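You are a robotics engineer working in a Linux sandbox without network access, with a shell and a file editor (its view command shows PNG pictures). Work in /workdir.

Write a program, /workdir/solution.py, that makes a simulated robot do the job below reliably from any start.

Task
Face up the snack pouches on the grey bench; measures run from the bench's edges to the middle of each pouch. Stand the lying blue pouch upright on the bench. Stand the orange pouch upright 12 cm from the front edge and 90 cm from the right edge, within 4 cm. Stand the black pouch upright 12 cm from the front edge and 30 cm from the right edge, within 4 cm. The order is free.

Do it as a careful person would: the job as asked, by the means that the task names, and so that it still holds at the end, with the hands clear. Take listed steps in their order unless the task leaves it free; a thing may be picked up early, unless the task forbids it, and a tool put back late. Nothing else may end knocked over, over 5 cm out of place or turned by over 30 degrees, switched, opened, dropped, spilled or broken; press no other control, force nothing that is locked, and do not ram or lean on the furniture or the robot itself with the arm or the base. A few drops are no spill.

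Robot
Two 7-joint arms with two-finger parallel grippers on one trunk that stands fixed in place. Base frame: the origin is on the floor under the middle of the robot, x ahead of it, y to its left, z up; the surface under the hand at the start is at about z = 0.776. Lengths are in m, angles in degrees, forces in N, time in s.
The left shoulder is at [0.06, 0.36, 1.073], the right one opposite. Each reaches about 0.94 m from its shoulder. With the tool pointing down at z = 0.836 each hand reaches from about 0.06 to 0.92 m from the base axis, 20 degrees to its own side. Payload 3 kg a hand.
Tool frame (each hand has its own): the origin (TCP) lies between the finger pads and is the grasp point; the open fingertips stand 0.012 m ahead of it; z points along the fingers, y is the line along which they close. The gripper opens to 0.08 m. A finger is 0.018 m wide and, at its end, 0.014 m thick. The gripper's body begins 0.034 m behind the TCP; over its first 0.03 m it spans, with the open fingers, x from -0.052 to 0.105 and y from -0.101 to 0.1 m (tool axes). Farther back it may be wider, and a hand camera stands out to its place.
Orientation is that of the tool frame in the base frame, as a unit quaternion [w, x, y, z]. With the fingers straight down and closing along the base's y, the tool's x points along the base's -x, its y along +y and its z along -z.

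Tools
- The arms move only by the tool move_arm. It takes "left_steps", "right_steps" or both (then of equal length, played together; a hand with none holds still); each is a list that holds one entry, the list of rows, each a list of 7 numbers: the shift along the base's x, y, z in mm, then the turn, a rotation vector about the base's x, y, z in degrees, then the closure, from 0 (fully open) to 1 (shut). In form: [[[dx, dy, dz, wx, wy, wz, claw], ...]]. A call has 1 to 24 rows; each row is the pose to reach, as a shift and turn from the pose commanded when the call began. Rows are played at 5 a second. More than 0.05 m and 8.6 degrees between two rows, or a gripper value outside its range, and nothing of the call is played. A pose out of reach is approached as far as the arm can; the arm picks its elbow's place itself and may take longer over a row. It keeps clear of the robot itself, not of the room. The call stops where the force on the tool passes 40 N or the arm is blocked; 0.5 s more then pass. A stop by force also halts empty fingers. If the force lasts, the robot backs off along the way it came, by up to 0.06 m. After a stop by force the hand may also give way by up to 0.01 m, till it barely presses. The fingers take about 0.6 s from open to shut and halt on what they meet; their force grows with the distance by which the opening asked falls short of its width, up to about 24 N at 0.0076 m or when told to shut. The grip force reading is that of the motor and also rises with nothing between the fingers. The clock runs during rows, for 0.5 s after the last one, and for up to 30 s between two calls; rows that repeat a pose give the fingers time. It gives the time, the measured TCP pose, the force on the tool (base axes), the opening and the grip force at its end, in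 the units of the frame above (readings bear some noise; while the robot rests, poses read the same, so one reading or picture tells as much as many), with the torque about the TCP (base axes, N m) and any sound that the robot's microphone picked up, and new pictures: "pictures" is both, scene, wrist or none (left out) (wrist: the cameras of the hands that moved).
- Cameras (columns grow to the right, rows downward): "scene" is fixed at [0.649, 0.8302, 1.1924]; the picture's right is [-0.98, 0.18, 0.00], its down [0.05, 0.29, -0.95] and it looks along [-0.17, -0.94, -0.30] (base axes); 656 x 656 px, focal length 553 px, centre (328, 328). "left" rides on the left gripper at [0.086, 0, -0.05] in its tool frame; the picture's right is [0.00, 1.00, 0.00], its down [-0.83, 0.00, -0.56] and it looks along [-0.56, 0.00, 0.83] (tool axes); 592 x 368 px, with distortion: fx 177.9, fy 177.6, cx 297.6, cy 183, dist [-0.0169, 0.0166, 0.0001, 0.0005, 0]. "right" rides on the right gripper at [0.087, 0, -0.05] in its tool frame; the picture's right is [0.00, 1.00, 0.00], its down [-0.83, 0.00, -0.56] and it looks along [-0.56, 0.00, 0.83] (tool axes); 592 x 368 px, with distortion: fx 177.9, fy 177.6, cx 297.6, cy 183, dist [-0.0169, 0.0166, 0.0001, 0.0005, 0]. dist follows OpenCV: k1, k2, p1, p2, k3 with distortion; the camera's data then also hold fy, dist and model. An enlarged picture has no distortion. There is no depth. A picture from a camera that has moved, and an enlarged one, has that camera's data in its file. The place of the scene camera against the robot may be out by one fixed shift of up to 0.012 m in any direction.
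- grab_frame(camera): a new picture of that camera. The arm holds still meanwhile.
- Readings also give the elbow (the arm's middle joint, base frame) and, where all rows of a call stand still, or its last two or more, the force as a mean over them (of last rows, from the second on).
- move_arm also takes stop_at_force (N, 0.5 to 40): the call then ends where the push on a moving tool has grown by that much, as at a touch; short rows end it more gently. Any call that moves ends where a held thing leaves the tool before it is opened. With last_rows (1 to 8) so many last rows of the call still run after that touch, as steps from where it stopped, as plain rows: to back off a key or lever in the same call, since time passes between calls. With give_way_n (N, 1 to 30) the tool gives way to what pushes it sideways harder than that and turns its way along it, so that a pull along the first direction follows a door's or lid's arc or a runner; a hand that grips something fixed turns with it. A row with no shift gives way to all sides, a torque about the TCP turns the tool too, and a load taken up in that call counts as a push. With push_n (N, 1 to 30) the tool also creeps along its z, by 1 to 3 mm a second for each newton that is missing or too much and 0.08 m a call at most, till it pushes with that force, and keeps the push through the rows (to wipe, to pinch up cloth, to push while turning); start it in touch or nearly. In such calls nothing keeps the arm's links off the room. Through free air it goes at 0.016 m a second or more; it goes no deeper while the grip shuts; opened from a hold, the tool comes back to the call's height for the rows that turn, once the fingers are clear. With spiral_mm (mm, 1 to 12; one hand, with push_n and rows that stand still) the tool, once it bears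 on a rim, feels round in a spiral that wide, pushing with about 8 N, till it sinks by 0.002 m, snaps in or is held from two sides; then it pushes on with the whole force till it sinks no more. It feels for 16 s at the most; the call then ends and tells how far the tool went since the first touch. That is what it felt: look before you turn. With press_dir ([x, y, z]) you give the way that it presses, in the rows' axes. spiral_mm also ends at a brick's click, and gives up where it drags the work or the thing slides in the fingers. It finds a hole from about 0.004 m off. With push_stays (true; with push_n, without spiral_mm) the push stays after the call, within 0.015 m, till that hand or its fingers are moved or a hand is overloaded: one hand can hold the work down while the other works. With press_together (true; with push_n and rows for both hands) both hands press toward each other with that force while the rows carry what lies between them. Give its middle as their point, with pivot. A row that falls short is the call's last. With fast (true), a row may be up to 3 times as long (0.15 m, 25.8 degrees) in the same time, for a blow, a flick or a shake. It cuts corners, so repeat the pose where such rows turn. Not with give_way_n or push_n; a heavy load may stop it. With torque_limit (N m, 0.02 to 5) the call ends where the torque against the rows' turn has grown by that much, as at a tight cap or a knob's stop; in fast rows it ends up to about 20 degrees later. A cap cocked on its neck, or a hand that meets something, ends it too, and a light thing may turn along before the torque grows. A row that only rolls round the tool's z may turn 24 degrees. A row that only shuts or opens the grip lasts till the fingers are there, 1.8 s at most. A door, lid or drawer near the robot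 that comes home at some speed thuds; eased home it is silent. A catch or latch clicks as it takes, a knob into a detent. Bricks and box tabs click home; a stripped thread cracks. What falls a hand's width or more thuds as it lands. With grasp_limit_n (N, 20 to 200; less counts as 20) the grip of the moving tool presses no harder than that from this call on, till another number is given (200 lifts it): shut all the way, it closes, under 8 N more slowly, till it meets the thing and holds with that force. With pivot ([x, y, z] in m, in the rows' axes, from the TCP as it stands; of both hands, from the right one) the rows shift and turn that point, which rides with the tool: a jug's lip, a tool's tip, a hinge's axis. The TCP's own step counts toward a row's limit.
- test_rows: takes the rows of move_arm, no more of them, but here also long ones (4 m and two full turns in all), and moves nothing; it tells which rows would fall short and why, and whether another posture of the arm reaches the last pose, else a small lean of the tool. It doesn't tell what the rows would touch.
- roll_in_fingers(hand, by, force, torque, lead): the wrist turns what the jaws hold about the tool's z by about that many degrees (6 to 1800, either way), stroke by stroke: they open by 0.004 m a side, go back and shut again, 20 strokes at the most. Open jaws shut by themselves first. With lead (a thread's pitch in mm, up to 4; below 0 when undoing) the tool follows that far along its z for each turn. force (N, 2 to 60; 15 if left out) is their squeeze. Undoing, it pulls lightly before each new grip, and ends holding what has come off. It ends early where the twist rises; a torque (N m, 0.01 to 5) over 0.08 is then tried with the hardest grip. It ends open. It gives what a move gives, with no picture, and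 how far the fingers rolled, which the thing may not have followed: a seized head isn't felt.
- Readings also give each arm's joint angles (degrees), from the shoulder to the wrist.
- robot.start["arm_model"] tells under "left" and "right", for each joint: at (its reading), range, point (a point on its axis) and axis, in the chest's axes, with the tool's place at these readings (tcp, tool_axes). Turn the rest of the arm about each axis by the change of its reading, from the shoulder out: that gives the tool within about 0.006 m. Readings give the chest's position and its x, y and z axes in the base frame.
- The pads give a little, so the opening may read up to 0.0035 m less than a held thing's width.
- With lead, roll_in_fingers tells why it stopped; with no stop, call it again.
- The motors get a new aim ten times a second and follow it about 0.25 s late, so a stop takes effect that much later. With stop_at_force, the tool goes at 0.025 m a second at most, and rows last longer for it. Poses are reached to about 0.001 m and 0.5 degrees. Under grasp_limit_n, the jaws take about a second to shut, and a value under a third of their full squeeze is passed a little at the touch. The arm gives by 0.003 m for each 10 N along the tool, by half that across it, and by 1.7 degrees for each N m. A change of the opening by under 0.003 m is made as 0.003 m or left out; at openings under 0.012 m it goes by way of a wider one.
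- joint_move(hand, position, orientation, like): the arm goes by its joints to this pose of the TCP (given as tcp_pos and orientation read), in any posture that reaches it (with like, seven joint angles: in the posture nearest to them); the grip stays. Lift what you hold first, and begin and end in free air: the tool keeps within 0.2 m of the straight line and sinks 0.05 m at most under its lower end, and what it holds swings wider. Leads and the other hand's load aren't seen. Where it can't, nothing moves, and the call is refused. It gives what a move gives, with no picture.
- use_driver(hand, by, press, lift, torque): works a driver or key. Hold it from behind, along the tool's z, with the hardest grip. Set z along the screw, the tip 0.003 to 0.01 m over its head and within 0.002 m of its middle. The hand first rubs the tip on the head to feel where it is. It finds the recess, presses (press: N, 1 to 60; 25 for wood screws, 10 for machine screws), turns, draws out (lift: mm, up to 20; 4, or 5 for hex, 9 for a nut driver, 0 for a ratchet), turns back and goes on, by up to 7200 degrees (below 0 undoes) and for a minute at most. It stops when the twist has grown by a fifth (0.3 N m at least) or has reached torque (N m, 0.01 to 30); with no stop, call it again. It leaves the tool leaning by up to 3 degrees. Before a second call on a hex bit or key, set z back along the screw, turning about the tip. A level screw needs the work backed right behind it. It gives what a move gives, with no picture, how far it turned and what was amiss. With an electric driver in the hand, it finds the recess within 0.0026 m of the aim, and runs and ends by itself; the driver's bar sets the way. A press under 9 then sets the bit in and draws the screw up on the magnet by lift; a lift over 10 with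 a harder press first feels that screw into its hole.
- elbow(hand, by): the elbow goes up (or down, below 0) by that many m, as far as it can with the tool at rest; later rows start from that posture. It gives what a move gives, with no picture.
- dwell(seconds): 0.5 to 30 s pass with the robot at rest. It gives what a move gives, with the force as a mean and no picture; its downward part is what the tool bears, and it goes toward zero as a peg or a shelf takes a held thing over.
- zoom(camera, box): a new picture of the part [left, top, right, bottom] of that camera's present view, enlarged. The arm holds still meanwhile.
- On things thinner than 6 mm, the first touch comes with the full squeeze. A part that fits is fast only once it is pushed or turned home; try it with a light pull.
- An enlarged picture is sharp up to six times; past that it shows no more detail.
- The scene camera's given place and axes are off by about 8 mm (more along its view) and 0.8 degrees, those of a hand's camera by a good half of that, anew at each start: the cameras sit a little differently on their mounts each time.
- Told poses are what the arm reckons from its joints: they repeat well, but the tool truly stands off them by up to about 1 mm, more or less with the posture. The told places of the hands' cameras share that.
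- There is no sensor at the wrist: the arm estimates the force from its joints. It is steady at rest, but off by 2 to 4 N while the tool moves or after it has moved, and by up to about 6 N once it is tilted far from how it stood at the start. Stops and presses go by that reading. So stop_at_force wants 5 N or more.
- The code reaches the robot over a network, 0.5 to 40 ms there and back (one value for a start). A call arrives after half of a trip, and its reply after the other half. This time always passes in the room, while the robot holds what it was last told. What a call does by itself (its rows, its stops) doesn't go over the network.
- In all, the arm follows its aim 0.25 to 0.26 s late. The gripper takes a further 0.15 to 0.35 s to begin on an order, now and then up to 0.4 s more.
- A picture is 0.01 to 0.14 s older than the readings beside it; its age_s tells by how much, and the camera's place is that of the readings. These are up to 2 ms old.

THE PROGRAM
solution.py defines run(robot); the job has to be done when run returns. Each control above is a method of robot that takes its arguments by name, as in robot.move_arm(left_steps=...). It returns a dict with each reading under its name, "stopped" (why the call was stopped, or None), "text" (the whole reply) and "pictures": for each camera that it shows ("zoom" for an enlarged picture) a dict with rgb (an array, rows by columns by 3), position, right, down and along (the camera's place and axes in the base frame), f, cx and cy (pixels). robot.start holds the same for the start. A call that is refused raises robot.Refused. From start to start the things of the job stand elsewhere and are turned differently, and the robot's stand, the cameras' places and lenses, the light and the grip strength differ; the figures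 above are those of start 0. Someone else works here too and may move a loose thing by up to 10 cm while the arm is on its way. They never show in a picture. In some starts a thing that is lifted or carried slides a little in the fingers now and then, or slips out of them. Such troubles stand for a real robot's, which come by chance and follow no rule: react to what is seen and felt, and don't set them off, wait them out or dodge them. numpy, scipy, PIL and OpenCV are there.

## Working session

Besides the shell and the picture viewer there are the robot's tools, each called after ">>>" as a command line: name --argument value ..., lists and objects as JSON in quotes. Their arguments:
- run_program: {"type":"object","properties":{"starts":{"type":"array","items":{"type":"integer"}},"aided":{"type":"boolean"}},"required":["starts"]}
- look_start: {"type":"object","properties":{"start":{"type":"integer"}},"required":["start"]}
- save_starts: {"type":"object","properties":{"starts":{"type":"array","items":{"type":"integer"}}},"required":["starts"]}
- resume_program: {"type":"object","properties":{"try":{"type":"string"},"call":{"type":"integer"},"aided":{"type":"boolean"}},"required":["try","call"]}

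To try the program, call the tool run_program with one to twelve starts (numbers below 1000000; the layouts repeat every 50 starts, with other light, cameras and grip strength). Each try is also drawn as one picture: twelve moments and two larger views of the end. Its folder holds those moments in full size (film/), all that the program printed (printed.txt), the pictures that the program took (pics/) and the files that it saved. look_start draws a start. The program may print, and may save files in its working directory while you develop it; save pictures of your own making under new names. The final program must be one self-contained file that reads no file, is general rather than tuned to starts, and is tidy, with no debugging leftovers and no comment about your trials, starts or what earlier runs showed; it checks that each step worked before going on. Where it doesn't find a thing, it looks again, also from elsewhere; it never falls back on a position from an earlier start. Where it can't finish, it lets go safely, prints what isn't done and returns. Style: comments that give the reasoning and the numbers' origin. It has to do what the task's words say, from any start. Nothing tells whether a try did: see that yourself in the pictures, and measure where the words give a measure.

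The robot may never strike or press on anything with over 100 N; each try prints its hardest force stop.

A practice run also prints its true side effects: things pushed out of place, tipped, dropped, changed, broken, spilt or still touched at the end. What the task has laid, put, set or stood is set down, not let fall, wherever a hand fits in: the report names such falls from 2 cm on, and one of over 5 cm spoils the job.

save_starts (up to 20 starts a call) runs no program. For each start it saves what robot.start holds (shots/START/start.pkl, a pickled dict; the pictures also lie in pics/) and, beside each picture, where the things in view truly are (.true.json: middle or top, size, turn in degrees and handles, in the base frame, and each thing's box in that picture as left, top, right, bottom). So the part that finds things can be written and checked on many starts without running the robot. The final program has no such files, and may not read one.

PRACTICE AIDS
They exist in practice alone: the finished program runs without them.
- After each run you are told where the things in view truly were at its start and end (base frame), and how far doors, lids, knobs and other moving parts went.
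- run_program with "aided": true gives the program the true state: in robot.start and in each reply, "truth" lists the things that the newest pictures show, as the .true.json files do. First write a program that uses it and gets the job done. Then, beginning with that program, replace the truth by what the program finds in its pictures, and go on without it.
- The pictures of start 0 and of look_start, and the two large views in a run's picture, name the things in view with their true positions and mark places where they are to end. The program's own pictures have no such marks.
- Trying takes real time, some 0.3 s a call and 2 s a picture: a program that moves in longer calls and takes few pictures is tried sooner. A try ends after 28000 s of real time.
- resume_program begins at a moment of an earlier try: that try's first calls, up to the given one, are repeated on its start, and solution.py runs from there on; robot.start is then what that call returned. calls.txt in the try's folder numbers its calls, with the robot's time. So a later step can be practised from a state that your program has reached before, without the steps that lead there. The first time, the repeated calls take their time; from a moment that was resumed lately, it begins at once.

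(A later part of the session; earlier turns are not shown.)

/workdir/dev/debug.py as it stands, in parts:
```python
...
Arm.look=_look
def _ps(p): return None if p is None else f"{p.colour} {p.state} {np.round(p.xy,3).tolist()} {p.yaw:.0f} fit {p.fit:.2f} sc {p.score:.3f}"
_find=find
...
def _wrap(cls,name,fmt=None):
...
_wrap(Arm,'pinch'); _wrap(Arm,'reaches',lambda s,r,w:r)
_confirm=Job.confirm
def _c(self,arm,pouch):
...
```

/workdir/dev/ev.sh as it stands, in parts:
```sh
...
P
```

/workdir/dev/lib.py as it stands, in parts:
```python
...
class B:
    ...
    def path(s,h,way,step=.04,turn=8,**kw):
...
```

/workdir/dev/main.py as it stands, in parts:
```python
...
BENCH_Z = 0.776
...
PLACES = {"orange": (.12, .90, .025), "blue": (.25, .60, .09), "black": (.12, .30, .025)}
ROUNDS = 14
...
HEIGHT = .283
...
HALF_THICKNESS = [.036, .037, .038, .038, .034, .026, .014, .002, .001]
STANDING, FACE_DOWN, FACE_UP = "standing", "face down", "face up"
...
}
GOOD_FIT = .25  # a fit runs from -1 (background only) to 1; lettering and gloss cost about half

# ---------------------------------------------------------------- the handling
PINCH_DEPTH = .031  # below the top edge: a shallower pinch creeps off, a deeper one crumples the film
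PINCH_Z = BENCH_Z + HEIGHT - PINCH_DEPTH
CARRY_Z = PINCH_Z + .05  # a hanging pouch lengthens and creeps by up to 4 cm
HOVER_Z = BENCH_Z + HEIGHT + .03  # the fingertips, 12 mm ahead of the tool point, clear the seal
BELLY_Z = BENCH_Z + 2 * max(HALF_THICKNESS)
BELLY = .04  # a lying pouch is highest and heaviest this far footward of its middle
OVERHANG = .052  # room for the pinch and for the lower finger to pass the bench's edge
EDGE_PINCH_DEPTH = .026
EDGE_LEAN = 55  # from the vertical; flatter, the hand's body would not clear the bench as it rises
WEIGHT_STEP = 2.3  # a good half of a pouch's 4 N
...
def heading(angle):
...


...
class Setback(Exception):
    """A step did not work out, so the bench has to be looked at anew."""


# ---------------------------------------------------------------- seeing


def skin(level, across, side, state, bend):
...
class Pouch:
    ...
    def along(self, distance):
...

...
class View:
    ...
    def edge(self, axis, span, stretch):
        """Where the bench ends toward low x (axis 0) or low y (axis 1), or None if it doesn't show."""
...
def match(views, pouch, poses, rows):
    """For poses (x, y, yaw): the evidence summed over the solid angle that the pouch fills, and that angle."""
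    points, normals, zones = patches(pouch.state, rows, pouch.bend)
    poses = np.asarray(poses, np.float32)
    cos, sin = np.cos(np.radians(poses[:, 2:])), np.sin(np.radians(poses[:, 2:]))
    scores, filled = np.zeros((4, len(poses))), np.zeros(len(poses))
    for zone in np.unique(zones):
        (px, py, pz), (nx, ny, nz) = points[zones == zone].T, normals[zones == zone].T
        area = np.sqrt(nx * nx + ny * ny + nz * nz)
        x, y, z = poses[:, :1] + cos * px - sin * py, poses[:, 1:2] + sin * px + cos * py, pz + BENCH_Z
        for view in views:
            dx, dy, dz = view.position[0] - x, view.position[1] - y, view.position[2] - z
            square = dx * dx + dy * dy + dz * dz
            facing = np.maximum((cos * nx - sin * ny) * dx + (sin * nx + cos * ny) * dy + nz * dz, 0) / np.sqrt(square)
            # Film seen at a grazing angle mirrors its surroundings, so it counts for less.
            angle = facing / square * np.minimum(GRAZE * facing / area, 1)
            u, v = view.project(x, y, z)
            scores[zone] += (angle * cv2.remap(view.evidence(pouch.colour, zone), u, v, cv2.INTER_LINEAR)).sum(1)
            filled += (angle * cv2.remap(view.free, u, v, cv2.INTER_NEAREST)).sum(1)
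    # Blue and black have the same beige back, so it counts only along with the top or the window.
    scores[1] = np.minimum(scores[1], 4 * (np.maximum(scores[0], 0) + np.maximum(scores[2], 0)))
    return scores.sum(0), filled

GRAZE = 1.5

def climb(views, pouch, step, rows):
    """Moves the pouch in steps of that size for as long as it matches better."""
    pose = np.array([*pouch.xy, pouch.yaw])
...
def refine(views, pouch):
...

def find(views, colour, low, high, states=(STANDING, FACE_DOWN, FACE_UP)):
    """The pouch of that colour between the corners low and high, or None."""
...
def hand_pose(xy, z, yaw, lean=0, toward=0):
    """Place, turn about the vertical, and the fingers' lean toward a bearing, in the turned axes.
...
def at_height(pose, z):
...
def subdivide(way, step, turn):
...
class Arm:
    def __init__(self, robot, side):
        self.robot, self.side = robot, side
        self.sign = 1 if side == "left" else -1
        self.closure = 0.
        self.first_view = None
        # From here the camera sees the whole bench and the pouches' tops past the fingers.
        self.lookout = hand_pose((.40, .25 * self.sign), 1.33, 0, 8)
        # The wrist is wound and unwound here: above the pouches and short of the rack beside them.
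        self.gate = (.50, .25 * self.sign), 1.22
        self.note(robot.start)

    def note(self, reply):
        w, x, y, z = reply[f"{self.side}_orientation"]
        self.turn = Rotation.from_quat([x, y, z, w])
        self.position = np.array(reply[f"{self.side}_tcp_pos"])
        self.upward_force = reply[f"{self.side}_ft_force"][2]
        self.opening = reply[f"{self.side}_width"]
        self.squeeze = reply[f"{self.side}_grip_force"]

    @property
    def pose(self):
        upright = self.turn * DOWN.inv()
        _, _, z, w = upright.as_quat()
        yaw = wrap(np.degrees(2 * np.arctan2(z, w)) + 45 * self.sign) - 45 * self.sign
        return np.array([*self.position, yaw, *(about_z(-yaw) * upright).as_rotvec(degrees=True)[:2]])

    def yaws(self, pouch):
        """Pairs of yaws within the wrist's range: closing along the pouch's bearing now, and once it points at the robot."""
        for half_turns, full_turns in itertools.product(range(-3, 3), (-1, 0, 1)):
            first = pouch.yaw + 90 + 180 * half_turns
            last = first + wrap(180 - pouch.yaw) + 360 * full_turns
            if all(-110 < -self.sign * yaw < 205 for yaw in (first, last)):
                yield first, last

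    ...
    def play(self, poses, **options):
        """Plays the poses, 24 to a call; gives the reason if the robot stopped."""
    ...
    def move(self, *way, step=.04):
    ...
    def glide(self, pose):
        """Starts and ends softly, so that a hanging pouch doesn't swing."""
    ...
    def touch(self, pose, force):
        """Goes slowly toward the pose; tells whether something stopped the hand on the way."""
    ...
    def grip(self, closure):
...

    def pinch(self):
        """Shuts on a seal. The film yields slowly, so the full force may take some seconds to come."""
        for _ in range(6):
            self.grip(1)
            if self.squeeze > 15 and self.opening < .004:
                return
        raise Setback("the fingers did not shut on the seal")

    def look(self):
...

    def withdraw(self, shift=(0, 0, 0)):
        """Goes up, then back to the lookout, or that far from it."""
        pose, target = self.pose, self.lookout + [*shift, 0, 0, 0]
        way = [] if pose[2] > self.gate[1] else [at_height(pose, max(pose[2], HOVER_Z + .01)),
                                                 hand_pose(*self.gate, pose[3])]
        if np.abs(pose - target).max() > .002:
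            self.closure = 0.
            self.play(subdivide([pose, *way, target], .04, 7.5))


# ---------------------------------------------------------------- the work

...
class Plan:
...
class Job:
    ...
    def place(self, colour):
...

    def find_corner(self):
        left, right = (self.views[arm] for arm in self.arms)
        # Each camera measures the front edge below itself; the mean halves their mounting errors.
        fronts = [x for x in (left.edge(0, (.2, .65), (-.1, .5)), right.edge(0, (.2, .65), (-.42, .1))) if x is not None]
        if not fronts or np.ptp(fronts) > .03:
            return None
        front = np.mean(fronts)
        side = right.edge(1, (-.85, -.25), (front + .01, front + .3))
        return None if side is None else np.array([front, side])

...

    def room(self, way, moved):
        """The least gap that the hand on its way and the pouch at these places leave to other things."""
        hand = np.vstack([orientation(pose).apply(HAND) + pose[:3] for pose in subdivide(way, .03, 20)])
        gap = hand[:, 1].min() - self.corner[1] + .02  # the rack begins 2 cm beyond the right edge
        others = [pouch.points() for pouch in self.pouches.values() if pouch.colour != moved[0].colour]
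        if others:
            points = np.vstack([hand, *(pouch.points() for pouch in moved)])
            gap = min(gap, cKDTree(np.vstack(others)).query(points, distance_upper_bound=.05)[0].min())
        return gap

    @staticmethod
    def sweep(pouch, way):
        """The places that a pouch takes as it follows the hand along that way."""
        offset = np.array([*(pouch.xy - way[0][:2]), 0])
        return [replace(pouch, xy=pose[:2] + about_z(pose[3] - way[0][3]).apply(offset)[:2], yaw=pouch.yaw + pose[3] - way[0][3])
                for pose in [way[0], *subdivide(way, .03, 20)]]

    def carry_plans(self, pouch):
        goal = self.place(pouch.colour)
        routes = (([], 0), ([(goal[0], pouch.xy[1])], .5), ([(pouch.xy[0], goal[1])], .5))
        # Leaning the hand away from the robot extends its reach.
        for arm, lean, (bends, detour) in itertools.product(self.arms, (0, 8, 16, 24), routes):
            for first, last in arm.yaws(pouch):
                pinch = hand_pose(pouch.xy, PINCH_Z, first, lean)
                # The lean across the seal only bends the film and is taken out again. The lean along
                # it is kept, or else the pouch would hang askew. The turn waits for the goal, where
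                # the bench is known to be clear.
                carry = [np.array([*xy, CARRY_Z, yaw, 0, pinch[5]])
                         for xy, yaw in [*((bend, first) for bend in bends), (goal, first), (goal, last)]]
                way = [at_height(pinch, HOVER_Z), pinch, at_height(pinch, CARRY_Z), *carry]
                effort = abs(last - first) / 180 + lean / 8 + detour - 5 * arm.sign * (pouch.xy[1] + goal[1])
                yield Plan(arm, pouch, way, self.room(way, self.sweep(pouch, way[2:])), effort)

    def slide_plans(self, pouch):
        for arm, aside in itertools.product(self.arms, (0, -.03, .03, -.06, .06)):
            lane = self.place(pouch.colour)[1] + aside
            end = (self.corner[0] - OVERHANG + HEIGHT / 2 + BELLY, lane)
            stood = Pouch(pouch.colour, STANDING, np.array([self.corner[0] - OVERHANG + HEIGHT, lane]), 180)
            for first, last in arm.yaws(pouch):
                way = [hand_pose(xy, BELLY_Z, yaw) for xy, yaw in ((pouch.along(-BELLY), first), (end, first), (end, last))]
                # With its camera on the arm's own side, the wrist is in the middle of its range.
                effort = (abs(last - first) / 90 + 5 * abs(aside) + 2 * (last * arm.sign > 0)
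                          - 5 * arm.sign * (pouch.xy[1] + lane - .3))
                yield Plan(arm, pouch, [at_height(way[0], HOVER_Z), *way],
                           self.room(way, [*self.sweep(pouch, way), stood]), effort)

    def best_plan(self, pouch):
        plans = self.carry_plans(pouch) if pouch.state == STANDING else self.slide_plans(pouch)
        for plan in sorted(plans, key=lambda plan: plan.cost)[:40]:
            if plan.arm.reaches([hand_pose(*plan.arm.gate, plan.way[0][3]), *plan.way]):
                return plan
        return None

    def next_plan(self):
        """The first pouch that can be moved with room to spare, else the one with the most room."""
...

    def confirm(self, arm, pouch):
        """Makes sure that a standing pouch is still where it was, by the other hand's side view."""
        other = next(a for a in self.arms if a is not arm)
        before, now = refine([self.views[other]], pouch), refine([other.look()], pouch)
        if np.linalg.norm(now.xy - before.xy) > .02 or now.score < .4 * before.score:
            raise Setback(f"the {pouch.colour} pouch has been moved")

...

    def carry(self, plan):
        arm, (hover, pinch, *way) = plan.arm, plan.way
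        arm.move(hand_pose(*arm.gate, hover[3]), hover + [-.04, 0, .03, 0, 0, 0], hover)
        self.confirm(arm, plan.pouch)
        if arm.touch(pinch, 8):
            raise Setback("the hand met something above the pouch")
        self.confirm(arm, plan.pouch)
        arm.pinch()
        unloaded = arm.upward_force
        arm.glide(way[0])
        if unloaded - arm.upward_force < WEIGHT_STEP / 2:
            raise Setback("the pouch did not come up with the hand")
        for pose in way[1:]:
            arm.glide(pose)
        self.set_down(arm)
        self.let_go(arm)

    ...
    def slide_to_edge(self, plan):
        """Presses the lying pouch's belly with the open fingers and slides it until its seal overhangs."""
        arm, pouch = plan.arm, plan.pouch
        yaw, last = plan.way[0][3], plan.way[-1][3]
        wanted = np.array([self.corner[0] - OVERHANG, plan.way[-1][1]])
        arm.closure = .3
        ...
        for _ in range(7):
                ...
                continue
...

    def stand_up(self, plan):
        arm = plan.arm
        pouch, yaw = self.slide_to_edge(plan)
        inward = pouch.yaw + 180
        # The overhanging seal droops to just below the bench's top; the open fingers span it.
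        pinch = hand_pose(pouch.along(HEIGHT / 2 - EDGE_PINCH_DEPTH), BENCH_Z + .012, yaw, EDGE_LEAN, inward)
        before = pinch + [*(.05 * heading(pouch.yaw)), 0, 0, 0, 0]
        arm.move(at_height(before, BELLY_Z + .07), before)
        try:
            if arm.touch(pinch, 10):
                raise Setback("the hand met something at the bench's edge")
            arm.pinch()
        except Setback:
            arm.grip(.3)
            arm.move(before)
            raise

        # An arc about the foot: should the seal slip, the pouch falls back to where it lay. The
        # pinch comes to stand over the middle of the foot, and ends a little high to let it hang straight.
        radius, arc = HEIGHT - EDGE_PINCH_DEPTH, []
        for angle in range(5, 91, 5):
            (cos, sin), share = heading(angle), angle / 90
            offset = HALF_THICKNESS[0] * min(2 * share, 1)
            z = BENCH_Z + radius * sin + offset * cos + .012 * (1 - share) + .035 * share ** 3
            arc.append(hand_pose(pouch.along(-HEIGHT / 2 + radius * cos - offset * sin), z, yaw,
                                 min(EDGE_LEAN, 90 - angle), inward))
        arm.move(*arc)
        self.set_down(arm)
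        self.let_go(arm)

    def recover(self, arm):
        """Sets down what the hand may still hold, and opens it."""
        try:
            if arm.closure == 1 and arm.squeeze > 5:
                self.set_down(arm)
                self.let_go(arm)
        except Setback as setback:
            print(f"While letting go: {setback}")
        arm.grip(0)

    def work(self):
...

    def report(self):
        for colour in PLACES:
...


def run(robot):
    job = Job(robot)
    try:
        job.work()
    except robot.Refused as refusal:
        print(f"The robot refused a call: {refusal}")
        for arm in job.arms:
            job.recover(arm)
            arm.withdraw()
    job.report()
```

```bash
cd /workdir; bash dev/ev.sh runs/012_start0 aloo | sed -n 1,200p
```

```text
 0.0 l [0.487,0.264,1.061,0,0,0] F [0.0,0.0,0.0] w 0.0799 0.0  [0.599,-0.02,0.814] top 0.852
 0.0 r [0.583,-0.288,1.142,0,0,0] F [0.0,0.0,0.0] w 0.0799 0.1  [0.599,-0.02,0.814] top 0.852
 0.0 > survey
 3.2 l [0.401,0.25,1.33,0,-0,-7] F [-1.4,0.9,0.0] w 0.0799 0.1  [0.599,-0.02,0.814] top 0.852
 5.4 r [0.4,-0.25,1.33,-0,-0,-7] F [-0.4,0.1,-0.4] w 0.0799 0.0  [0.599,-0.02,0.814] top 0.852
 5.4 look 0 left  [0.599,-0.02,0.814] top 0.852
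 5.4 look 1 right  [0.599,-0.02,0.814] top 0.852
 5.4 > find_corner
 5.4 < find_corner [ 0.39519307 -0.58474257]
 5.4 find orange standing [0.748,0.173] 106 fit 0.58 sc 0.052
 5.4 find blue face down [0.598,-0.021] 179 fit 0.63 sc 0.117
 5.4 find black standing [0.761,-0.373] -30 fit 0.78 sc 0.107
 5.4 < next_plan ('left','orange',(0.673),(-2.03),[0.748,0.173,1.028,-164.046,0.0,0.0],[0.515,0.315,1.078,-90.0,0.0,0.0])
 5.4 > carry
 24.9 l [0.557,0.229,1.192,-164,0,-0] F [-2.0,1.3,-0.9] w 0.0799 0.0  [0.599,-0.02,0.814] top 0.852
 27.6 l [0.748,0.172,1.089,-164,-0,0] F [-1.6,1.9,1.1] w 0.0799 0.1  [0.599,-0.02,0.814] top 0.852
 27.6 confirm orange standing [0.748,0.179] 104 fit 0.73 sc 0.032
 27.6 look 2 right  [0.599,-0.02,0.814] top 0.852
 27.6 confirm orange standing [0.748,0.179] 103 fit 0.74 sc 0.033
 31.1 l [0.748,0.173,1.029,-163,-0,0] F [0.2,0.8,0.8] w 0.0799 0.1  [0.599,-0.02,0.814] top 0.852
 31.1 confirm orange standing [0.748,0.179] 104 fit 0.73 sc 0.032
 31.1 look 3 right  [0.599,-0.02,0.814] top 0.852
 31.1 confirm orange standing [0.74,0.171] 104 fit 0.64 sc 0.029
 31.1 > pinch
 34.2 l [0.748,0.173,1.028,-163,-0,0] F [0.3,1.0,1.1] w 0.0019 23.7  [0.599,-0.02,0.814] top 0.852
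 35.5 l [0.748,0.173,1.077,-164,0,-0] F [-0.8,0.9,-4.6] w 0.0019 23.5  [0.599,-0.02,0.814] top 0.852
 40.2 l [0.515,0.315,1.078,-164,-0,-0] F [-0.9,1.1,-3.6] w 0.0015 24.4  [0.599,-0.02,0.814] top 0.852
 43.8 l [0.515,0.315,1.078,-89,-0,0] F [-0.4,1.4,-3.6] w 0.0015 23.7  [0.599,-0.02,0.814] top 0.852
 43.8 > set_down
 44.5 l [0.515,0.315,1.074,-90,-0,0] F [-1.1,1.3,-3.0] w 0.0015 24.2  [0.599,-0.02,0.814] top 0.852
 45.2 l [0.516,0.315,1.07,-89,-0,0] F [-1.5,0.9,-3.5] w 0.0015 23.5  [0.599,-0.02,0.814] top 0.852
 46.0 l [0.515,0.315,1.066,-89,-0,0] F [-1.6,0.5,-4.0] w 0.0015 23.8  [0.599,-0.02,0.814] top 0.852
 46.8 l [0.516,0.315,1.062,-89,-0,0] F [-0.5,1.1,-3.1] w 0.0015 24.1  [0.599,-0.02,0.814] top 0.852
 47.5 l [0.515,0.315,1.057,-89,-0,0] F [-0.9,0.7,-3.7] w 0.0015 24.4  [0.599,-0.02,0.814] top 0.852
 48.2 l [0.515,0.316,1.055,-89,-0,0] F [-1.8,0.9,-3.7] w 0.0015 23.8  [0.599,-0.02,0.814] top 0.852
 49.0 l [0.515,0.315,1.05,-89,-0,0] F [-0.8,1.4,-2.0] w 0.0015 24.2  [0.599,-0.02,0.814] top 0.852
 49.7 l [0.515,0.315,1.046,-89,-0,0] F [-2.0,0.4,-1.2] w 0.0015 23.9  [0.599,-0.02,0.814] top 0.852
 50.4 l [0.516,0.316,1.042,-89,-0,0] F [-1.1,0.3,0.0] w 0.0015 23.9  [0.599,-0.02,0.814] top 0.852
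 50.4 > let_go
 51.4 l [0.516,0.316,1.041,-89,-0,0] F [-0.6,0.6,0.2] w 0.0155 0.0  [0.599,-0.02,0.814] top 0.852
 52.5 l [0.516,0.316,1.041,-89,-0,0] F [-0.5,0.5,0.2] w 0.0396 0.0  [0.599,-0.02,0.814] top 0.852
 53.9 l [0.516,0.316,1.041,-89,-0,0] F [-0.4,0.4,0.1] w 0.0795 0.0  [0.599,-0.02,0.814] top 0.852
 54.6 l [0.515,0.316,1.046,-89,-0,0] F [-1.0,0.0,0.7] w 0.0795 0.1  [0.599,-0.02,0.814] top 0.852
 55.4 l [0.515,0.316,1.054,-89,0,0] F [-1.1,0.9,0.5] w 0.0795 0.0  [0.599,-0.02,0.814] top 0.852
 56.1 l [0.516,0.315,1.063,-89,-0,0] F [-1.2,0.7,-0.8] w 0.0795 0.0  [0.599,-0.02,0.814] top 0.852
 56.8 l [0.516,0.316,1.071,-89,-0,0] F [-1.4,2.1,0.1] w 0.0795 0.0  [0.599,-0.02,0.814] top 0.852
 57.6 l [0.516,0.316,1.08,-89,-0,0] F [-1.6,1.3,-0.4] w 0.0795 0.0  [0.599,-0.02,0.814] top 0.852
 58.3 l [0.516,0.315,1.089,-89,0,0] F [-0.2,1.0,1.0] w 0.0795 0.1  [0.599,-0.02,0.814] top 0.852
 58.3 > survey
 62.5 l [0.4,0.25,1.33,0,-0,-8] F [0.1,1.2,-0.1] w 0.0795 0.1  [0.599,-0.02,0.814] top 0.852
 63.2 r [0.4,-0.25,1.33,-0,0,-7] F [-1.0,-0.9,0.5] w 0.0799 0.2  [0.599,-0.02,0.814] top 0.852
 63.2 look 4 left  [0.599,-0.02,0.814] top 0.852
 63.2 look 5 right  [0.599,-0.02,0.814] top 0.852
 63.2 find orange standing [0.518,0.321] 178 fit 0.54 sc 0.071
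 63.2 find blue face down [0.598,-0.019] -180 fit 0.65 sc 0.121
 63.2 find black standing [0.763,-0.376] -29 fit 0.76 sc 0.105
 63.2 < next_plan ('right','blue',(0.472),(-1.52),[0.638,-0.019,0.852,90.0,-0.0,-0.0],[0.525,-0.015,0.852,90.0,-0.0,-0.0])
 63.2 > stand_up
 80.0 r [0.537,-0.019,1.139,90,-0,-0] F [-1.3,-0.7,-0.7] w 0.0559 0.0  [0.599,-0.02,0.814] top 0.852
 81.9 r [0.538,-0.02,0.922,89,0,-0] F [-0.4,-1.1,0.0] w 0.0559 0.0  [0.599,-0.02,0.814] top 0.852
 81.9 look 6 right  [0.599,-0.02,0.814] top 0.852
 81.9 find blue face down [0.598,-0.034] 179 fit 0.85 sc 0.815
 84.5 r [0.638,-0.035,0.876,89,-0,0] F [-0.4,-0.6,0.3] w 0.0559 0.1  [0.599,-0.02,0.814] top 0.852
 86.4 r [0.638,-0.035,0.854,88,-0,-0] F [-1.1,-0.9,1.6] w 0.0559 0.1 stopped in row 3 (right hand): the force on the tool changed by as much as was asked; the  [0.597,-0.02,0.8] top 0.848
 86.4 look 7 right  [0.597,-0.02,0.8] top 0.848
 86.4 find blue face down [0.598,-0.024] -178 fit 0.52 sc 0.579
 90.5 r [0.519,-0.014,0.854,90,-0,-0] F [3.0,-1.2,2.7] w 0.0566 1.1  [0.483,0.003,0.799] top 0.849
 92.0 r [0.424,-0.014,0.922,90,0,0] F [-0.1,-0.3,0.2] w 0.0559 0.1  [0.482,0.003,0.799] top 0.848
 92.0 look 8 right  [0.482,0.003,0.799] top 0.848
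 92.0 find blue face down [0.482,-0.012] 176 fit 0.80 sc 0.710
 95.8 r [0.317,0.0,0.787,85,-54,-0] F [-0.2,1.6,1.4] w 0.0559 0.1  [0.482,0.003,0.799] top 0.848
 98.3 r [0.366,-0.002,0.788,85,-55,-0] F [-0.9,3.1,0.0] w 0.0562 0.6  [0.482,0.003,0.799] top 0.848
 98.3 > pinch
 99.7 r [0.367,-0.002,0.789,85,-55,-0] F [1.7,2.7,2.0] w 0.0019 23.7  [0.48,0.003,0.8] top 0.848
 103.8 r [0.658,-0.024,1.068,86,-0,-0] F [-0.6,-1.0,-3.9] w 0.0019 24.6  [0.674,-0.021,0.926] top 1.075
 103.8 > set_down
 104.6 r [0.658,-0.025,1.064,86,-0,-0] F [-1.5,-0.4,-2.6] w 0.0019 23.9  [0.648,-0.017,0.923] top 1.07
 105.3 r [0.658,-0.025,1.061,86,0,0] F [-2.1,-0.6,-3.2] w 0.0019 24.2  [0.649,-0.018,0.922] top 1.069
 106.0 r [0.657,-0.024,1.056,86,-0,0] F [-2.1,-1.3,-1.4] w 0.0019 23.7  [0.648,-0.017,0.92] top 1.068
 106.8 r [0.658,-0.024,1.052,86,-0,-0] F [-2.6,-1.1,-1.5] w 0.0019 24.6  [0.648,-0.017,0.92] top 1.068
 107.5 r [0.658,-0.024,1.048,86,-0,0] F [-2.0,-0.7,-0.5] w 0.0019 23.9  [0.646,-0.017,0.919] top 1.067
 108.3 r [0.658,-0.025,1.044,86,-0,0] F [-1.8,-0.8,-0.2] w 0.0019 23.9  [0.646,-0.018,0.917] top 1.064
 108.3 > let_go
 109.4 r [0.658,-0.025,1.043,86,-0,0] F [-0.7,-0.7,0.6] w 0.0159 0.0  [0.633,-0.025,0.917] top 1.06
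 110.4 r [0.658,-0.025,1.043,86,-0,0] F [-0.7,-0.6,0.7] w 0.04 0.0  [0.63,-0.024,0.916] top 1.058
 111.5 r [0.658,-0.025,1.043,86,-0,0] F [-0.7,-0.6,0.7] w 0.0799 0.2  [0.629,-0.024,0.916] top 1.057
 112.3 r [0.659,-0.025,1.048,86,-0,0] F [-1.6,0.1,-2.2] w 0.0799 0.1  [0.628,-0.024,0.916] top 1.057
 113.0 r [0.658,-0.025,1.055,86,-0,0] F [-0.5,0.5,-2.6] w 0.0795 0.1  [0.627,-0.023,0.917] top 1.065
 113.8 r [0.659,-0.024,1.062,86,0,0] F [-0.4,0.5,-4.9] w 0.0795 0.1  [0.62,-0.026,0.919] top 1.071
 114.7 r [0.658,-0.024,1.046,86,0,0] F [-1.8,-0.4,2.2] w 0.0799 0.0  [0.614,-0.026,0.916] top 1.057
 116.2 r [0.657,-0.025,1.045,86,0,-0] F [-2.3,-0.4,-0.1] w 0.0241 0.7  [0.625,-0.027,0.916] top 1.06
 117.8 r [0.658,-0.025,1.046,86,0,-0] F [-1.8,0.2,1.0] w 0.0799 0.1  [0.614,-0.027,0.916] top 1.058
 118.5 r [0.658,-0.024,1.047,86,0,-0] F [-1.6,-0.4,0.6] w 0.0799 0.1  [0.615,-0.026,0.916] top 1.059
 119.4 r [0.659,-0.025,1.054,86,-0,0] F [-0.7,-0.6,-0.7] w 0.0799 0.1  [0.616,-0.027,0.917] top 1.065
 120.2 r [0.659,-0.025,1.063,86,-0,-0] F [-0.7,-1.3,-3.6] w 0.0799 0.1  [0.615,-0.025,0.919] top 1.072
 121.1 r [0.658,-0.024,1.046,86,0,-0] F [-1.7,-0.8,2.3] w 0.0799 0.1  [0.613,-0.025,0.916] top 1.057
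 122.4 r [0.658,-0.024,1.046,86,0,-0] F [-1.1,-0.9,1.3] w 0.0244 0.6  [0.625,-0.025,0.916] top 1.063
 124.0 r [0.657,-0.025,1.045,86,0,-0] F [-1.2,-0.7,1.1] w 0.0799 0.2  [0.614,-0.024,0.916] top 1.059
 124.7 r [0.659,-0.025,1.046,86,-0,-0] F [-2.3,-0.1,-0.2] w 0.0799 0.2  [0.615,-0.024,0.916] top 1.059
 125.6 r [0.658,-0.025,1.055,86,-0,-0] F [-0.9,-0.3,-3.0] w 0.0799 0.1  [0.616,-0.024,0.918] top 1.065
 126.7 r [0.658,-0.024,1.045,85,0,0] F [-1.9,-0.9,1.9] w 0.0799 0.3  [0.614,-0.024,0.916] top 1.059
 128.0 r [0.658,-0.024,1.045,85,-0,0] F [-1.3,-0.9,1.1] w 0.0244 0.3  [0.624,-0.025,0.916] top 1.061
 129.4 r [0.658,-0.024,1.044,85,0,0] F [-1.1,-0.9,1.4] w 0.0799 0.0  [0.615,-0.024,0.916] top 1.058
 129.4 > survey
 130.1 l [0.4,0.25,1.33,0,-0,-8] F [-1.3,0.5,0.3] w 0.0795 0.0  [0.615,-0.024,0.916] top 1.059
 135.1 r [0.4,-0.25,1.329,0,-0,-8] F [-0.7,-0.9,-5.6] w 0.0799 0.0  [0.412,-0.207,1.186] top 1.336
 135.1 look 9 left  [0.413,-0.207,1.187] top 1.336
 135.1 look 10 right  [0.413,-0.209,1.184] top 1.338
 135.1 find orange standing [0.518,0.321] 178 fit 0.37 sc 0.048
 135.1 find blue standing [0.667,-0.259] 43 fit 0.26 sc 0.028
 135.1 find black standing [0.766,-0.381] -32 fit 0.57 sc 0.078
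 135.1 < next_plan ('right','blue',(0.255),(-0.46),[0.667,-0.259,1.028,-47.108,0.0,-0.0],[0.645,0.015,1.078,90.0,0.0,-0.0])
 135.1 > carry
 148.7 r [0.667,-0.26,1.091,-47,0,0] F [-1.0,0.2,-0.4] w 0.0799 0.0  [0.309,-0.18,0.024] top 0.073
 148.7 confirm blue standing [0.847,-0.439] 38 fit -1.27 sc -0.025
 148.7 look 11 left  [0.309,-0.18,0.024] top 0.073
 148.7 confirm blue standing [0.847,-0.439] 38 fit -1.27 sc -0.025
 148.7 SETBACK carry the blue pouch has been moved
 148.7 > recover
 150.3 r [0.667,-0.26,1.09,-47,0,-0] F [-0.6,0.3,-0.9] w 0.0799 0.0  [0.309,-0.18,0.024] top 0.073
 150.3 > survey
 151.0 l [0.4,0.25,1.33,-0,0,-7] F [-0.7,1.6,-0.9] w 0.0795 0.1  [0.309,-0.18,0.024] top 0.073
 154.4 r [0.4,-0.25,1.329,0,-0,-7] F [0.6,0.9,-0.5] w 0.0799 0.0  [0.309,-0.18,0.024] top 0.073
 154.4 look 12 left  [0.309,-0.18,0.024] top 0.073
 154.4 look 13 right  [0.309,-0.18,0.024] top 0.073
 154.4 find orange standing [0.518,0.321] 178 fit 0.55 sc 0.071
 154.4 find None
 154.4 find black standing [0.761,-0.375] -30 fit 0.76 sc 0.104
 166.2 l [0.48,0.151,1.37,0,-0,-8] F [-1.8,2.1,-0.5] w 0.0795 0.2  [0.309,-0.18,0.024] top 0.073
 167.6 r [0.481,-0.35,1.371,0,0,-7] F [-0.5,1.2,-0.8] w 0.0799 0.0  [0.309,-0.18,0.024] top 0.073
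 167.6 look 14 left  [0.309,-0.18,0.024] top 0.073
 167.6 look 15 right  [0.309,-0.18,0.024] top 0.073
 167.6 find orange standing [0.518,0.321] 178 fit 0.48 sc 0.035
 167.6 find None
 167.6 find black standing [0.76,-0.375] -30 fit 0.74 sc 0.102
 177.2 l [0.34,0.349,1.329,-0,0,-8] F [-2.2,1.4,-0.8] w 0.0795 0.0  [0.309,-0.18,0.024] top 0.073
 179.1 r [0.339,-0.15,1.33,-0,-0,-8] F [-1.7,-0.4,-0.6] w 0.0799 0.1  [0.309,-0.18,0.024] top 0.073
 179.1 look 16 left  [0.309,-0.18,0.024] top 0.073
 179.1 look 17 right  [0.309,-0.18,0.024] top 0.073
 179.1 find orange standing [0.518,0.321] 178 fit 0.52 sc 0.080
 179.1 find None
 179.1 find black standing [0.761,-0.378] -28 fit 0.76 sc 0.083
 192.6 l [0.52,0.3,1.331,0,0,-7] F [-2.6,1.3,0.0] w 0.0795 0.0  [0.309,-0.18,0.024] top 0.073
 194.2 r [0.521,-0.201,1.33,0,0,-7] F [-1.2,-0.1,-0.8] w 0.0799 0.0  [0.309,-0.18,0.024] top 0.073
 194.2 look 18 left  [0.309,-0.18,0.024] top 0.073
 194.2 look 19 right  [0.309,-0.18,0.024] top 0.073
 194.2 find orange standing [0.518,0.324] 178 fit 0.45 sc 0.042
 194.2 find None
 194.2 find black standing [0.76,-0.375] -32 fit 0.77 sc 0.113
 194.2 < next_plan ('right','black',(0.117),(-2.48),[0.76,-0.375,1.028,58.012,-0.0,-0.0],[0.515,-0.285,1.078,-90.0,0.0,-0.0])
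 194.2 > carry
 205.6 r [0.76,-0.375,1.089,57,-0,-0] F [-1.6,0.2,-0.2] w 0.0799 0.1  [0.309,-0.18,0.024] top 0.073
 205.6 confirm black standing [0.77,-0.379] -29 fit 0.76 sc 0.036
 205.6 look 20 left  [0.309,-0.18,0.024] top 0.073
 205.6 confirm black standing [0.772,-0.378] -29 fit 0.76 sc 0.036
 209.3 r [0.759,-0.374,1.027,58,-0,-0] F [-1.7,0.0,0.5] w 0.0799 0.1  [0.309,-0.18,0.024] top 0.073
 209.3 confirm black standing [0.77,-0.379] -29 fit 0.76 sc 0.036
 209.3 look 21 left  [0.309,-0.18,0.024] top 0.073
 209.3 confirm black standing [0.769,-0.376] -31 fit 0.69 sc 0.034
 209.3 > pinch
 211.6 r [0.759,-0.374,1.027,58,-0,-0] F [-1.1,-0.2,0.1] w 0.0015 23.9  [0.309,-0.18,0.024] top 0.073
 213.0 r [0.76,-0.375,1.078,58,0,0] F [-1.3,-0.7,-6.5] w 0.0015 24.2  [0.309,-0.18,0.024] top 0.073
 217.3 r [0.515,-0.284,1.078,58,0,0] F [0.5,-0.9,-4.6] w 0.0015 24.1  [0.309,-0.18,0.024] top 0.073
 222.7 r [0.516,-0.284,1.078,-74,-0,-0] F [-1.0,-0.2,-3.9] w 0.0 18.9  [0.309,-0.18,0.024] top 0.073
 224.6 r [0.515,-0.285,1.079,-90,-0,0] F [-2.6,0.0,-4.3] w 0.0 18.9  [0.309,-0.18,0.024] top 0.073
 224.6 > set_down
 225.4 r [0.515,-0.285,1.075,-90,-0,0] F [-2.0,0.2,-3.1] w 0.0 19.3  [0.309,-0.18,0.024] top 0.073
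 226.1 r [0.514,-0.285,1.07,-90,-0,0] F [-0.8,-0.5,-3.4] w 0.0 18.7  [0.309,-0.18,0.024] top 0.073
 226.9 r [0.515,-0.286,1.067,-90,-0,0] F [-0.9,-0.1,-2.5] w 0.0 18.7  [0.309,-0.18,0.024] top 0.073
 227.6 r [0.515,-0.285,1.063,-90,-0,0] F [-0.2,-0.4,-2.8] w 0.0 19.4  [0.309,-0.18,0.024] top 0.073
 228.3 r [0.515,-0.285,1.058,-90,-0,0] F [-0.5,0.3,-3.8] w 0.0 18.7  [0.309,-0.18,0.024] top 0.073
 229.1 r [0.515,-0.285,1.055,-90,-0,0] F [-0.2,-0.5,-3.5] w 0.0 18.5  [0.309,-0.18,0.024] top 0.073
 229.8 r [0.515,-0.286,1.05,-90,-0,0] F [-1.0,0.4,-2.9] w 0.0 18.8  [0.309,-0.18,0.024] top 0.073
 230.6 r [0.514,-0.285,1.048,-90,-0,0] F [-1.0,-0.4,-2.0] w 0.0 18.9  [0.309,-0.18,0.024] top 0.073
 231.3 r [0.515,-0.285,1.043,-90,0,0] F [-1.8,-0.2,0.6] w 0.0 18.8  [0.309,-0.18,0.024] top 0.073
 232.0 r [0.514,-0.286,1.039,-90,-0,0] F [-0.6,-0.4,1.3] w 0.0 18.5  [0.309,-0.18,0.024] top 0.073
 232.0 > let_go
 233.6 r [0.514,-0.286,1.039,-90,-0,0] F [-1.6,-0.2,-0.7] w 0.0159 0.0  [0.309,-0.18,0.024] top 0.073
 234.8 r [0.514,-0.286,1.039,-90,-0,0] F [-1.5,-0.2,-0.7] w 0.04 0.0  [0.309,-0.18,0.024] top 0.073
 236.1 r [0.514,-0.286,1.039,-90,-0,0] F [-1.5,-0.2,-0.6] w 0.0799 0.1  [0.309,-0.18,0.024] top 0.073
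 236.8 r [0.514,-0.285,1.04,-90,-0,0] F [-2.0,-0.3,-1.3] w 0.0799 0.0  [0.309,-0.18,0.024] top 0.073
 237.6 r [0.514,-0.286,1.051,-90,-0,0] F [-1.8,-0.6,-2.4] w 0.0799 0.0  [0.309,-0.18,0.024] top 0.073
 238.3 r [0.514,-0.286,1.061,-90,-0,0] F [-1.4,0.1,-2.1] w 0.0799 0.0  [0.309,-0.18,0.024] top 0.073
 239.1 r [0.514,-0.285,1.07,-90,-0,0] F [-1.8,-0.8,-2.2] w 0.0799 0.0  [0.309,-0.18,0.024] top 0.073
 239.8 r [0.514,-0.285,1.079,-90,-0,0] F [-1.4,-0.7,-1.4] w 0.0799 0.1  [0.309,-0.18,0.024] top 0.073
 240.5 r [0.514,-0.286,1.089,-90,-0,0] F [-1.6,0.2,-2.5] w 0.0799 0.1  [0.309,-0.18,0.024] top 0.073
 240.5 > survey
 242.0 l [0.4,0.25,1.329,0,-0,-8] F [-1.8,1.9,0.2] w 0.0795 0.1  [0.309,-0.18,0.024] top 0.073
 246.2 r [0.4,-0.25,1.33,0,-0,-8] F [-0.9,1.3,-1.1] w 0.0799 0.0  [0.309,-0.18,0.024] top 0.073
 246.2 look 22 left  [0.309,-0.18,0.024] top 0.073
 246.2 look 23 right  [0.309,-0.18,0.024] top 0.073
 246.2 find orange standing [0.518,0.321] 178 fit 0.55 sc 0.072
 246.2 find None
 246.2 find None
 258.8 l [0.48,0.151,1.37,0,-0,-8] F [-1.1,1.7,-0.1] w 0.0795 0.1  [0.309,-0.18,0.024] top 0.073
 260.1 r [0.48,-0.35,1.371,0,-0,-7] F [-2.1,0.5,-0.3] w 0.0799 0.1  [0.309,-0.18,0.024] top 0.073
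 260.1 look 24 left  [0.309,-0.18,0.024] top 0.073
 260.1 look 25 right  [0.309,-0.18,0.024] top 0.073
 260.1 find orange standing [0.518,0.32] 179 fit 0.46 sc 0.034
 260.1 find None
```

```bash
cd /workdir; cp dev/main.py dev/main_v1.py; python3 - <<'P'
import re
s=open('dev/main.py').read()
def rep(a,b,n=1):
    global s
    assert s.count(a)==n,(s.count(a),a)
    s=s.replace(a,b)
rep("\nGRAZE = 1.5\n\n","\n\n")
rep("np.minimum(GRAZE * facing / area, 1)","np.minimum(1.5 * facing / area, 1)")
rep('''GOOD_FIT = .25  # a fit runs from -1 (background only) to 1; lettering and gloss cost about half
''','''GOOD_FIT = .3  # a fit runs from -1 (background only) to 1; lettering and gloss cost about half

# Where the hands look from: x, a common shift along y, z, and the lean that brings the whole bench
# into view below the fingers. The steep view shows the bench's front edge without the face under
# it; the oblique ones show more of a standing pouch's print.
STEEP = (.40, 0, 1.33, 8)
OBLIQUE = ((.30, 0, 1.32, 16), (.30, -.1, 1.28, 20), (.30, .1, 1.28, 20))
''')
rep('''OVERHANG = .052  # room for the pinch and for the lower finger to pass the bench's edge
EDGE_PINCH_DEPTH = .026
''','''OVERHANG = PINCH_DEPTH + .025  # leaves room for the lower finger to pass the bench's edge
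''')
rep('''    """A step did not work out, so the bench has to be looked at anew."""
''','''    """A step did not work out, so the bench has to be looked at anew."""


class Hooked(Exception):
    """The film will not come off a finger; moving away would carry the pouch off and drop it."""
''')
rep('''        # From here the camera sees the whole bench and the pouches' tops past the fingers.
        self.lookout = hand_pose((.40, .25 * self.sign), 1.33, 0, 8)
''','''        self.load = None  # the pouch in the fingers, with its yaw counted from the hand's
''')
rep('''    def pinch(self):
        """Shuts on a seal. The film yields slowly, so the full force may take some seconds to come."""
''','''    def pinch(self, colour, facing):
        """Shuts on a seal. The film yields slowly, so the full force may take some seconds to come."""
        self.load = Pouch(colour, STANDING, np.zeros(2), facing - self.pose[3])
''')
a=s.index('    def withdraw(self'); b=s.index('# ---------------------------------------------------------------- the work')
s=s[:a]+'''    def withdraw(self, lookout):
        """Backs off along the fingers, rises over the pouches and goes to the lookout."""
        x, shift, z, lean = lookout
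        pose, target = self.pose, hand_pose((x, .24 * self.sign + shift), z, 0, lean)
        if np.linalg.norm(self.position - target[:3]) < .005:
            return
        way = []
        if pose[2] < self.gate[1]:
            back = pose - [*self.turn.apply([0, 0, .04]), 0, 0, 0]
            way = [back, at_height(back, max(back[2], HOVER_Z + .02)), hand_pose(*self.gate, pose[3])]
        self.closure = 0.
        self.play(subdivide([pose, *way, target], .04, 7.5))


'''+s[b:]
a=s.index('    def find_corner(self'); b=s.index('    def room(self')
s=s[:a]+'''    def look_from(self, lookout):
        for arm in self.arms:
            arm.withdraw(lookout)
        self.views = {arm: arm.look() for arm in self.arms}
        return list(self.views.values())

    def find_corner(self):
        for lookout in (STEEP, *OBLIQUE):
            left, right = self.look_from(lookout)
            # Each camera measures the front edge below itself; the mean halves their mounting errors.
            fronts = left.edge(0, (.2, .65), (-.1, .5)), right.edge(0, (.2, .65), (-.42, .1))
            fronts = [x for x in fronts if x is not None]
            if fronts and np.ptp(fronts) < .03:
                front = np.mean(fronts)
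                side = right.edge(1, (-.85, -.25), (front + .01, front + .3))
                if side is not None:
                    return np.array([front, side])
        return None

    def survey(self):
        """Finds the pouches with both cameras, from other places too if need be."""
        self.pouches = {}
        for lookout in (OBLIQUE[0], STEEP, *OBLIQUE[1:]):
            views = self.look_from(lookout)
            for colour in PLACES:
                # The arms' part of the bench; it leaves out the like pouches in the rack.
                if colour not in self.pouches and (pouch := find(views, colour, self.corner, self.corner + (.56, 1.2))):
                    self.pouches[colour] = pouch
            if len(self.pouches) == len(PLACES):
                return

'''+s[b:]
rep("pinch = hand_pose(pouch.xy, PINCH_Z, first, lean)","pinch = hand_pose(pouch.along(.6 * pouch.bend), PINCH_Z, first, lean)")
a=s.index('    def slide_plans(self'); b=s.index('    def best_plan(self')
s=s[:a]+'''    @staticmethod
    def swing(pouch, yaw):
        """The hand's way from before an overhanging seal, onto it, and up in an arc about the pouch's foot.

        The foot stays on the bench: should the seal slip, the pouch only falls back to where it lay.
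        """
        radius, way = HEIGHT - PINCH_DEPTH, []
        for angle in (*range(0, 81, 5), 84, 87, 89, 90):  # ending softly, so that the pouch doesn't rock
            cos, sin = heading(angle)
            # The seal starts drooped to the bench's level and comes to stand over the middle of the foot.
            offset = HALF_THICKNESS[0] * min(angle / 45, 1)
            way.append(hand_pose(pouch.along(-HEIGHT / 2 + radius * cos - offset * sin),
                                 BENCH_Z + .012 + radius * sin + offset * cos,
                                 yaw, min(EDGE_LEAN, 90 - angle), pouch.yaw + 180))
        return [way[0] + [*(.05 * heading(pouch.yaw)), 0, 0, 0, 0], *way]

    def slide_plans(self, pouch):
        for arm, aside in itertools.product(self.arms, (0, -.03, .03, -.06, .06)):
            lane = self.place(pouch.colour)[1] + aside
            slid = replace(pouch, xy=np.array([self.corner[0] - OVERHANG + HEIGHT / 2, lane]), yaw=180)
            stood = replace(slid, state=STANDING, xy=slid.along(-HEIGHT / 2))
            for first, last in arm.yaws(pouch):
                slide = [hand_pose(at.along(-BELLY), BELLY_Z, yaw) for at, yaw in ((pouch, first), (slid, first), (slid, last))]
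                way = [at_height(slide[0], HOVER_Z), *slide, *self.swing(slid, last)[::7]]
                # With its camera on the arm's own side, the wrist is in the middle of its range.
                effort = (abs(last - first) / 90 + 5 * abs(aside) + 2 * (last * arm.sign > 0)
                          - 5 * arm.sign * (pouch.xy[1] + lane - .3))
                yield Plan(arm, pouch, way, self.room(way, [*self.sweep(pouch, slide), stood]), effort)

'''+s[b:]
a=s.index('    def confirm(self'); b=s.index('    def carry(self')
s=s[:a]+'''    def idle(self, arm):
        return next(other for other in self.arms if other is not arm)

    def watch(self, arm, pouch):
        """The pouch under this hand, as the idle hand's camera sees it from the side."""
        return refine([self.idle(arm).look()], pouch)

    def confirm(self, arm, pouch):
        """Makes sure that a standing pouch is still where it was at the survey."""
        before, now = refine([self.views[self.idle(arm)]], pouch), self.watch(arm, pouch)
        if np.linalg.norm(now.xy - before.xy) > .02 or now.score < .4 * before.score:
            raise Setback(f"the {pouch.colour} pouch has been moved")

    @staticmethod
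    def set_down(arm):
        """Lowers the pouch until the bench bears it. The force's error stays the same over like steps."""
        pose, forces = arm.pose, []
        for z in np.arange(pose[2] - .005, PINCH_Z - .008, -.005):
            arm.move(at_height(pose, z))
            forces.append(arm.upward_force)
            if min(forces[-2:]) - min(forces) > WEIGHT_STEP:
                break

    def let_go(self, arm):
        """Opens and rises off the seal. Should the film stay hooked on a pad, the pouch rises too."""
        pose = arm.pose
        pouch, arm.load = replace(arm.load, xy=pose[:2], yaw=arm.load.yaw + pose[3]), None
        arm.grip(.8)
        arm.grip(0)
        pouch = self.watch(arm, pouch)
        # A hooked pouch has followed its finger; drawing that finger further out pulls it from the film.
        outward = heading(pouch.yaw) * np.copysign(1, (pouch.xy - pose[:2]) @ heading(pouch.yaw))
        for pull in (.035, -.035, .05, -.05, 0):
            resting = arm.upward_force
            arm.move(at_height(arm.pose, max(pose[2] + .045, HOVER_Z)), step=.01)
            if pouch.fit > GOOD_FIT:
                if np.linalg.norm(self.watch(arm, pouch).xy - pouch.xy) < .02:
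                    return
            elif resting - arm.upward_force < 1.5 * WEIGHT_STEP:
                return
            slack = at_height(pose, PINCH_Z - .004)
            arm.move(at_height(arm.pose, slack[2]), slack + [*(pull * outward), 0, 0, 0, 0], step=.01)
            pouch = self.watch(arm, pouch)
        raise Hooked(f"the {pouch.colour} pouch stands, but stays hooked on the {arm.side} hand")

'''+s[b:]
rep("        arm.pinch()\n        unloaded","        arm.pinch(plan.pouch.colour, plan.pouch.yaw)\n        unloaded")
rep('''        yaw, last = plan.way[0][3], plan.way[-1][3]
        wanted = np.array([self.corner[0] - OVERHANG, plan.way[-1][1]])''','''        yaw, last = plan.way[0][3], plan.way[-1][3]
        wanted = np.array([self.corner[0] - OVERHANG, plan.way[-1][1]])''')
a=s.index('    def stand_up(self'); b=s.index('    def report(self')
s=s[:a]+'''    def stand_up(self, plan):
        arm = plan.arm
        pouch, yaw = self.slide_to_edge(plan)
        before, pinch, *arc = self.swing(pouch, yaw)
        arm.move(at_height(before, BELLY_Z + .07), before)
        if arm.touch(pinch, 10):
            raise Setback("the hand met something at the bench's edge")
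        try:
            arm.pinch(pouch.colour, pouch.yaw + (180 if pouch.state == FACE_UP else 0))
            arm.move(*arc)
        except Setback:
            if arm.holds:
                arm.move(*(pose for pose in reversed(arc) if pose[2] < arm.position[2]), pinch)
            arm.load = None
            raise
        # Hanging free for a moment brings the foot straight under the seal.
        arm.glide(at_height(arc[-1], CARRY_Z))
        self.set_down(arm)
        self.let_go(arm)

    def recover(self, arm):
        """Sets down what the hand may still hold, and opens it."""
        try:
            if arm.holds:
                self.set_down(arm)
            if arm.load:
                self.let_go(arm)
        except Setback as setback:
            print(f"While letting go: {setback}")
        arm.load = None
        arm.grip(0)

    def work(self):
        self.corner = self.find_corner()
        if self.corner is None:
            print("The bench's edges were not found.")
            return
        self.survey()
        for _ in range(ROUNDS):
            plan = self.next_plan()
            if plan is None:
                return
            try:
                (self.carry if plan.pouch.state == STANDING else self.stand_up)(plan)
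            except Setback as setback:
                print(f"Looking again: {setback}")
                self.recover(plan.arm)
            self.survey()

'''+s[b:]
rep('''    def yaws(self, pouch):''','''    @property
    def holds(self):
        return self.load is not None and self.squeeze > 5

    def yaws(self, pouch):''')
a=s.index('def run(robot):')
s=s[:a]+'''def run(robot):
    job = Job(robot)
    try:
        try:
            job.work()
        except robot.Refused as refusal:
            print(f"The robot refused a call: {refusal}")
            for arm in job.arms:
                job.recover(arm)
                arm.withdraw(OBLIQUE[0])
    except Hooked as trouble:
        print(f"Stopped: {trouble}.")
    job.report()
'''
open('dev/main.py','w').write(s)

d=open('dev/debug.py').read()
a=d.index('_confirm=Job.confirm')
d=d[:a]+'''_wrap(Job,'confirm'); _wrap(Job,'watch',lambda s,r,*a:_ps(r))
'''
d=d.replace("fit {p.fit:.2f}","b {p.bend} fit {p.fit:.2f}")
open('dev/debug.py','w').write(d)
P
cat dev/main.py dev/debug.py > solution.py; python3 -c "
import sys; sys.path.insert(0,'dev'); from main import *
p=Pouch('blue',FACE_DOWN,np.array([.4855,0.]),180); w=Job.swing(p,90); print(len(w)); print(np.round(w,3)); print(np.round(w[::7],3))"; python3 -m pyflakes dev/main.py 2>&1 | head
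```

```text
22
[[  0.325   0.      0.788  90.    -55.      0.   ]
 [  0.375   0.      0.788  90.    -55.      0.   ]
 [  0.376   0.      0.814  90.    -55.      0.   ]
 [  0.38    0.      0.84   90.    -55.      0.   ]
 [  0.387   0.      0.865  90.    -55.      0.   ]
 [  0.396   0.      0.889  90.    -55.      0.   ]
 [  0.407   0.      0.913  90.    -55.      0.   ]
 [  0.421   0.      0.935  90.    -55.      0.   ]
 [  0.437   0.      0.955  90.    -55.      0.   ]
 [  0.455   0.      0.974  90.    -50.      0.   ]
 [  0.474   0.      0.992  90.    -45.      0.   ]
 [  0.493  -0.      1.004  90.    -40.      0.   ]
 [  0.512  -0.      1.015  90.    -35.      0.   ]
 [  0.532  -0.      1.024  90.    -30.      0.   ]
 [  0.553  -0.      1.032  90.    -25.      0.   ]
 [  0.575  -0.      1.037  90.    -20.      0.   ]
 [  0.597  -0.      1.041  90.    -15.      0.   ]
 [  0.619  -0.      1.042  90.    -10.      0.   ]
 [  0.636  -0.      1.042  90.     -6.      0.   ]
 [  0.65   -0.      1.042  90.     -3.      0.   ]
 [  0.659  -0.      1.041  90.     -1.      0.   ]
 [  0.663  -0.      1.04   90.     -0.      0.   ]]
[[  0.325   0.      0.788  90.    -55.      0.   ]
 [  0.421   0.      0.935  90.    -55.      0.   ]
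 [  0.553  -0.      1.032  90.    -25.      0.   ]
 [  0.663  -0.      1.04   90.     -0.      0.   ]]
python3.13: No module named pyflakes
```

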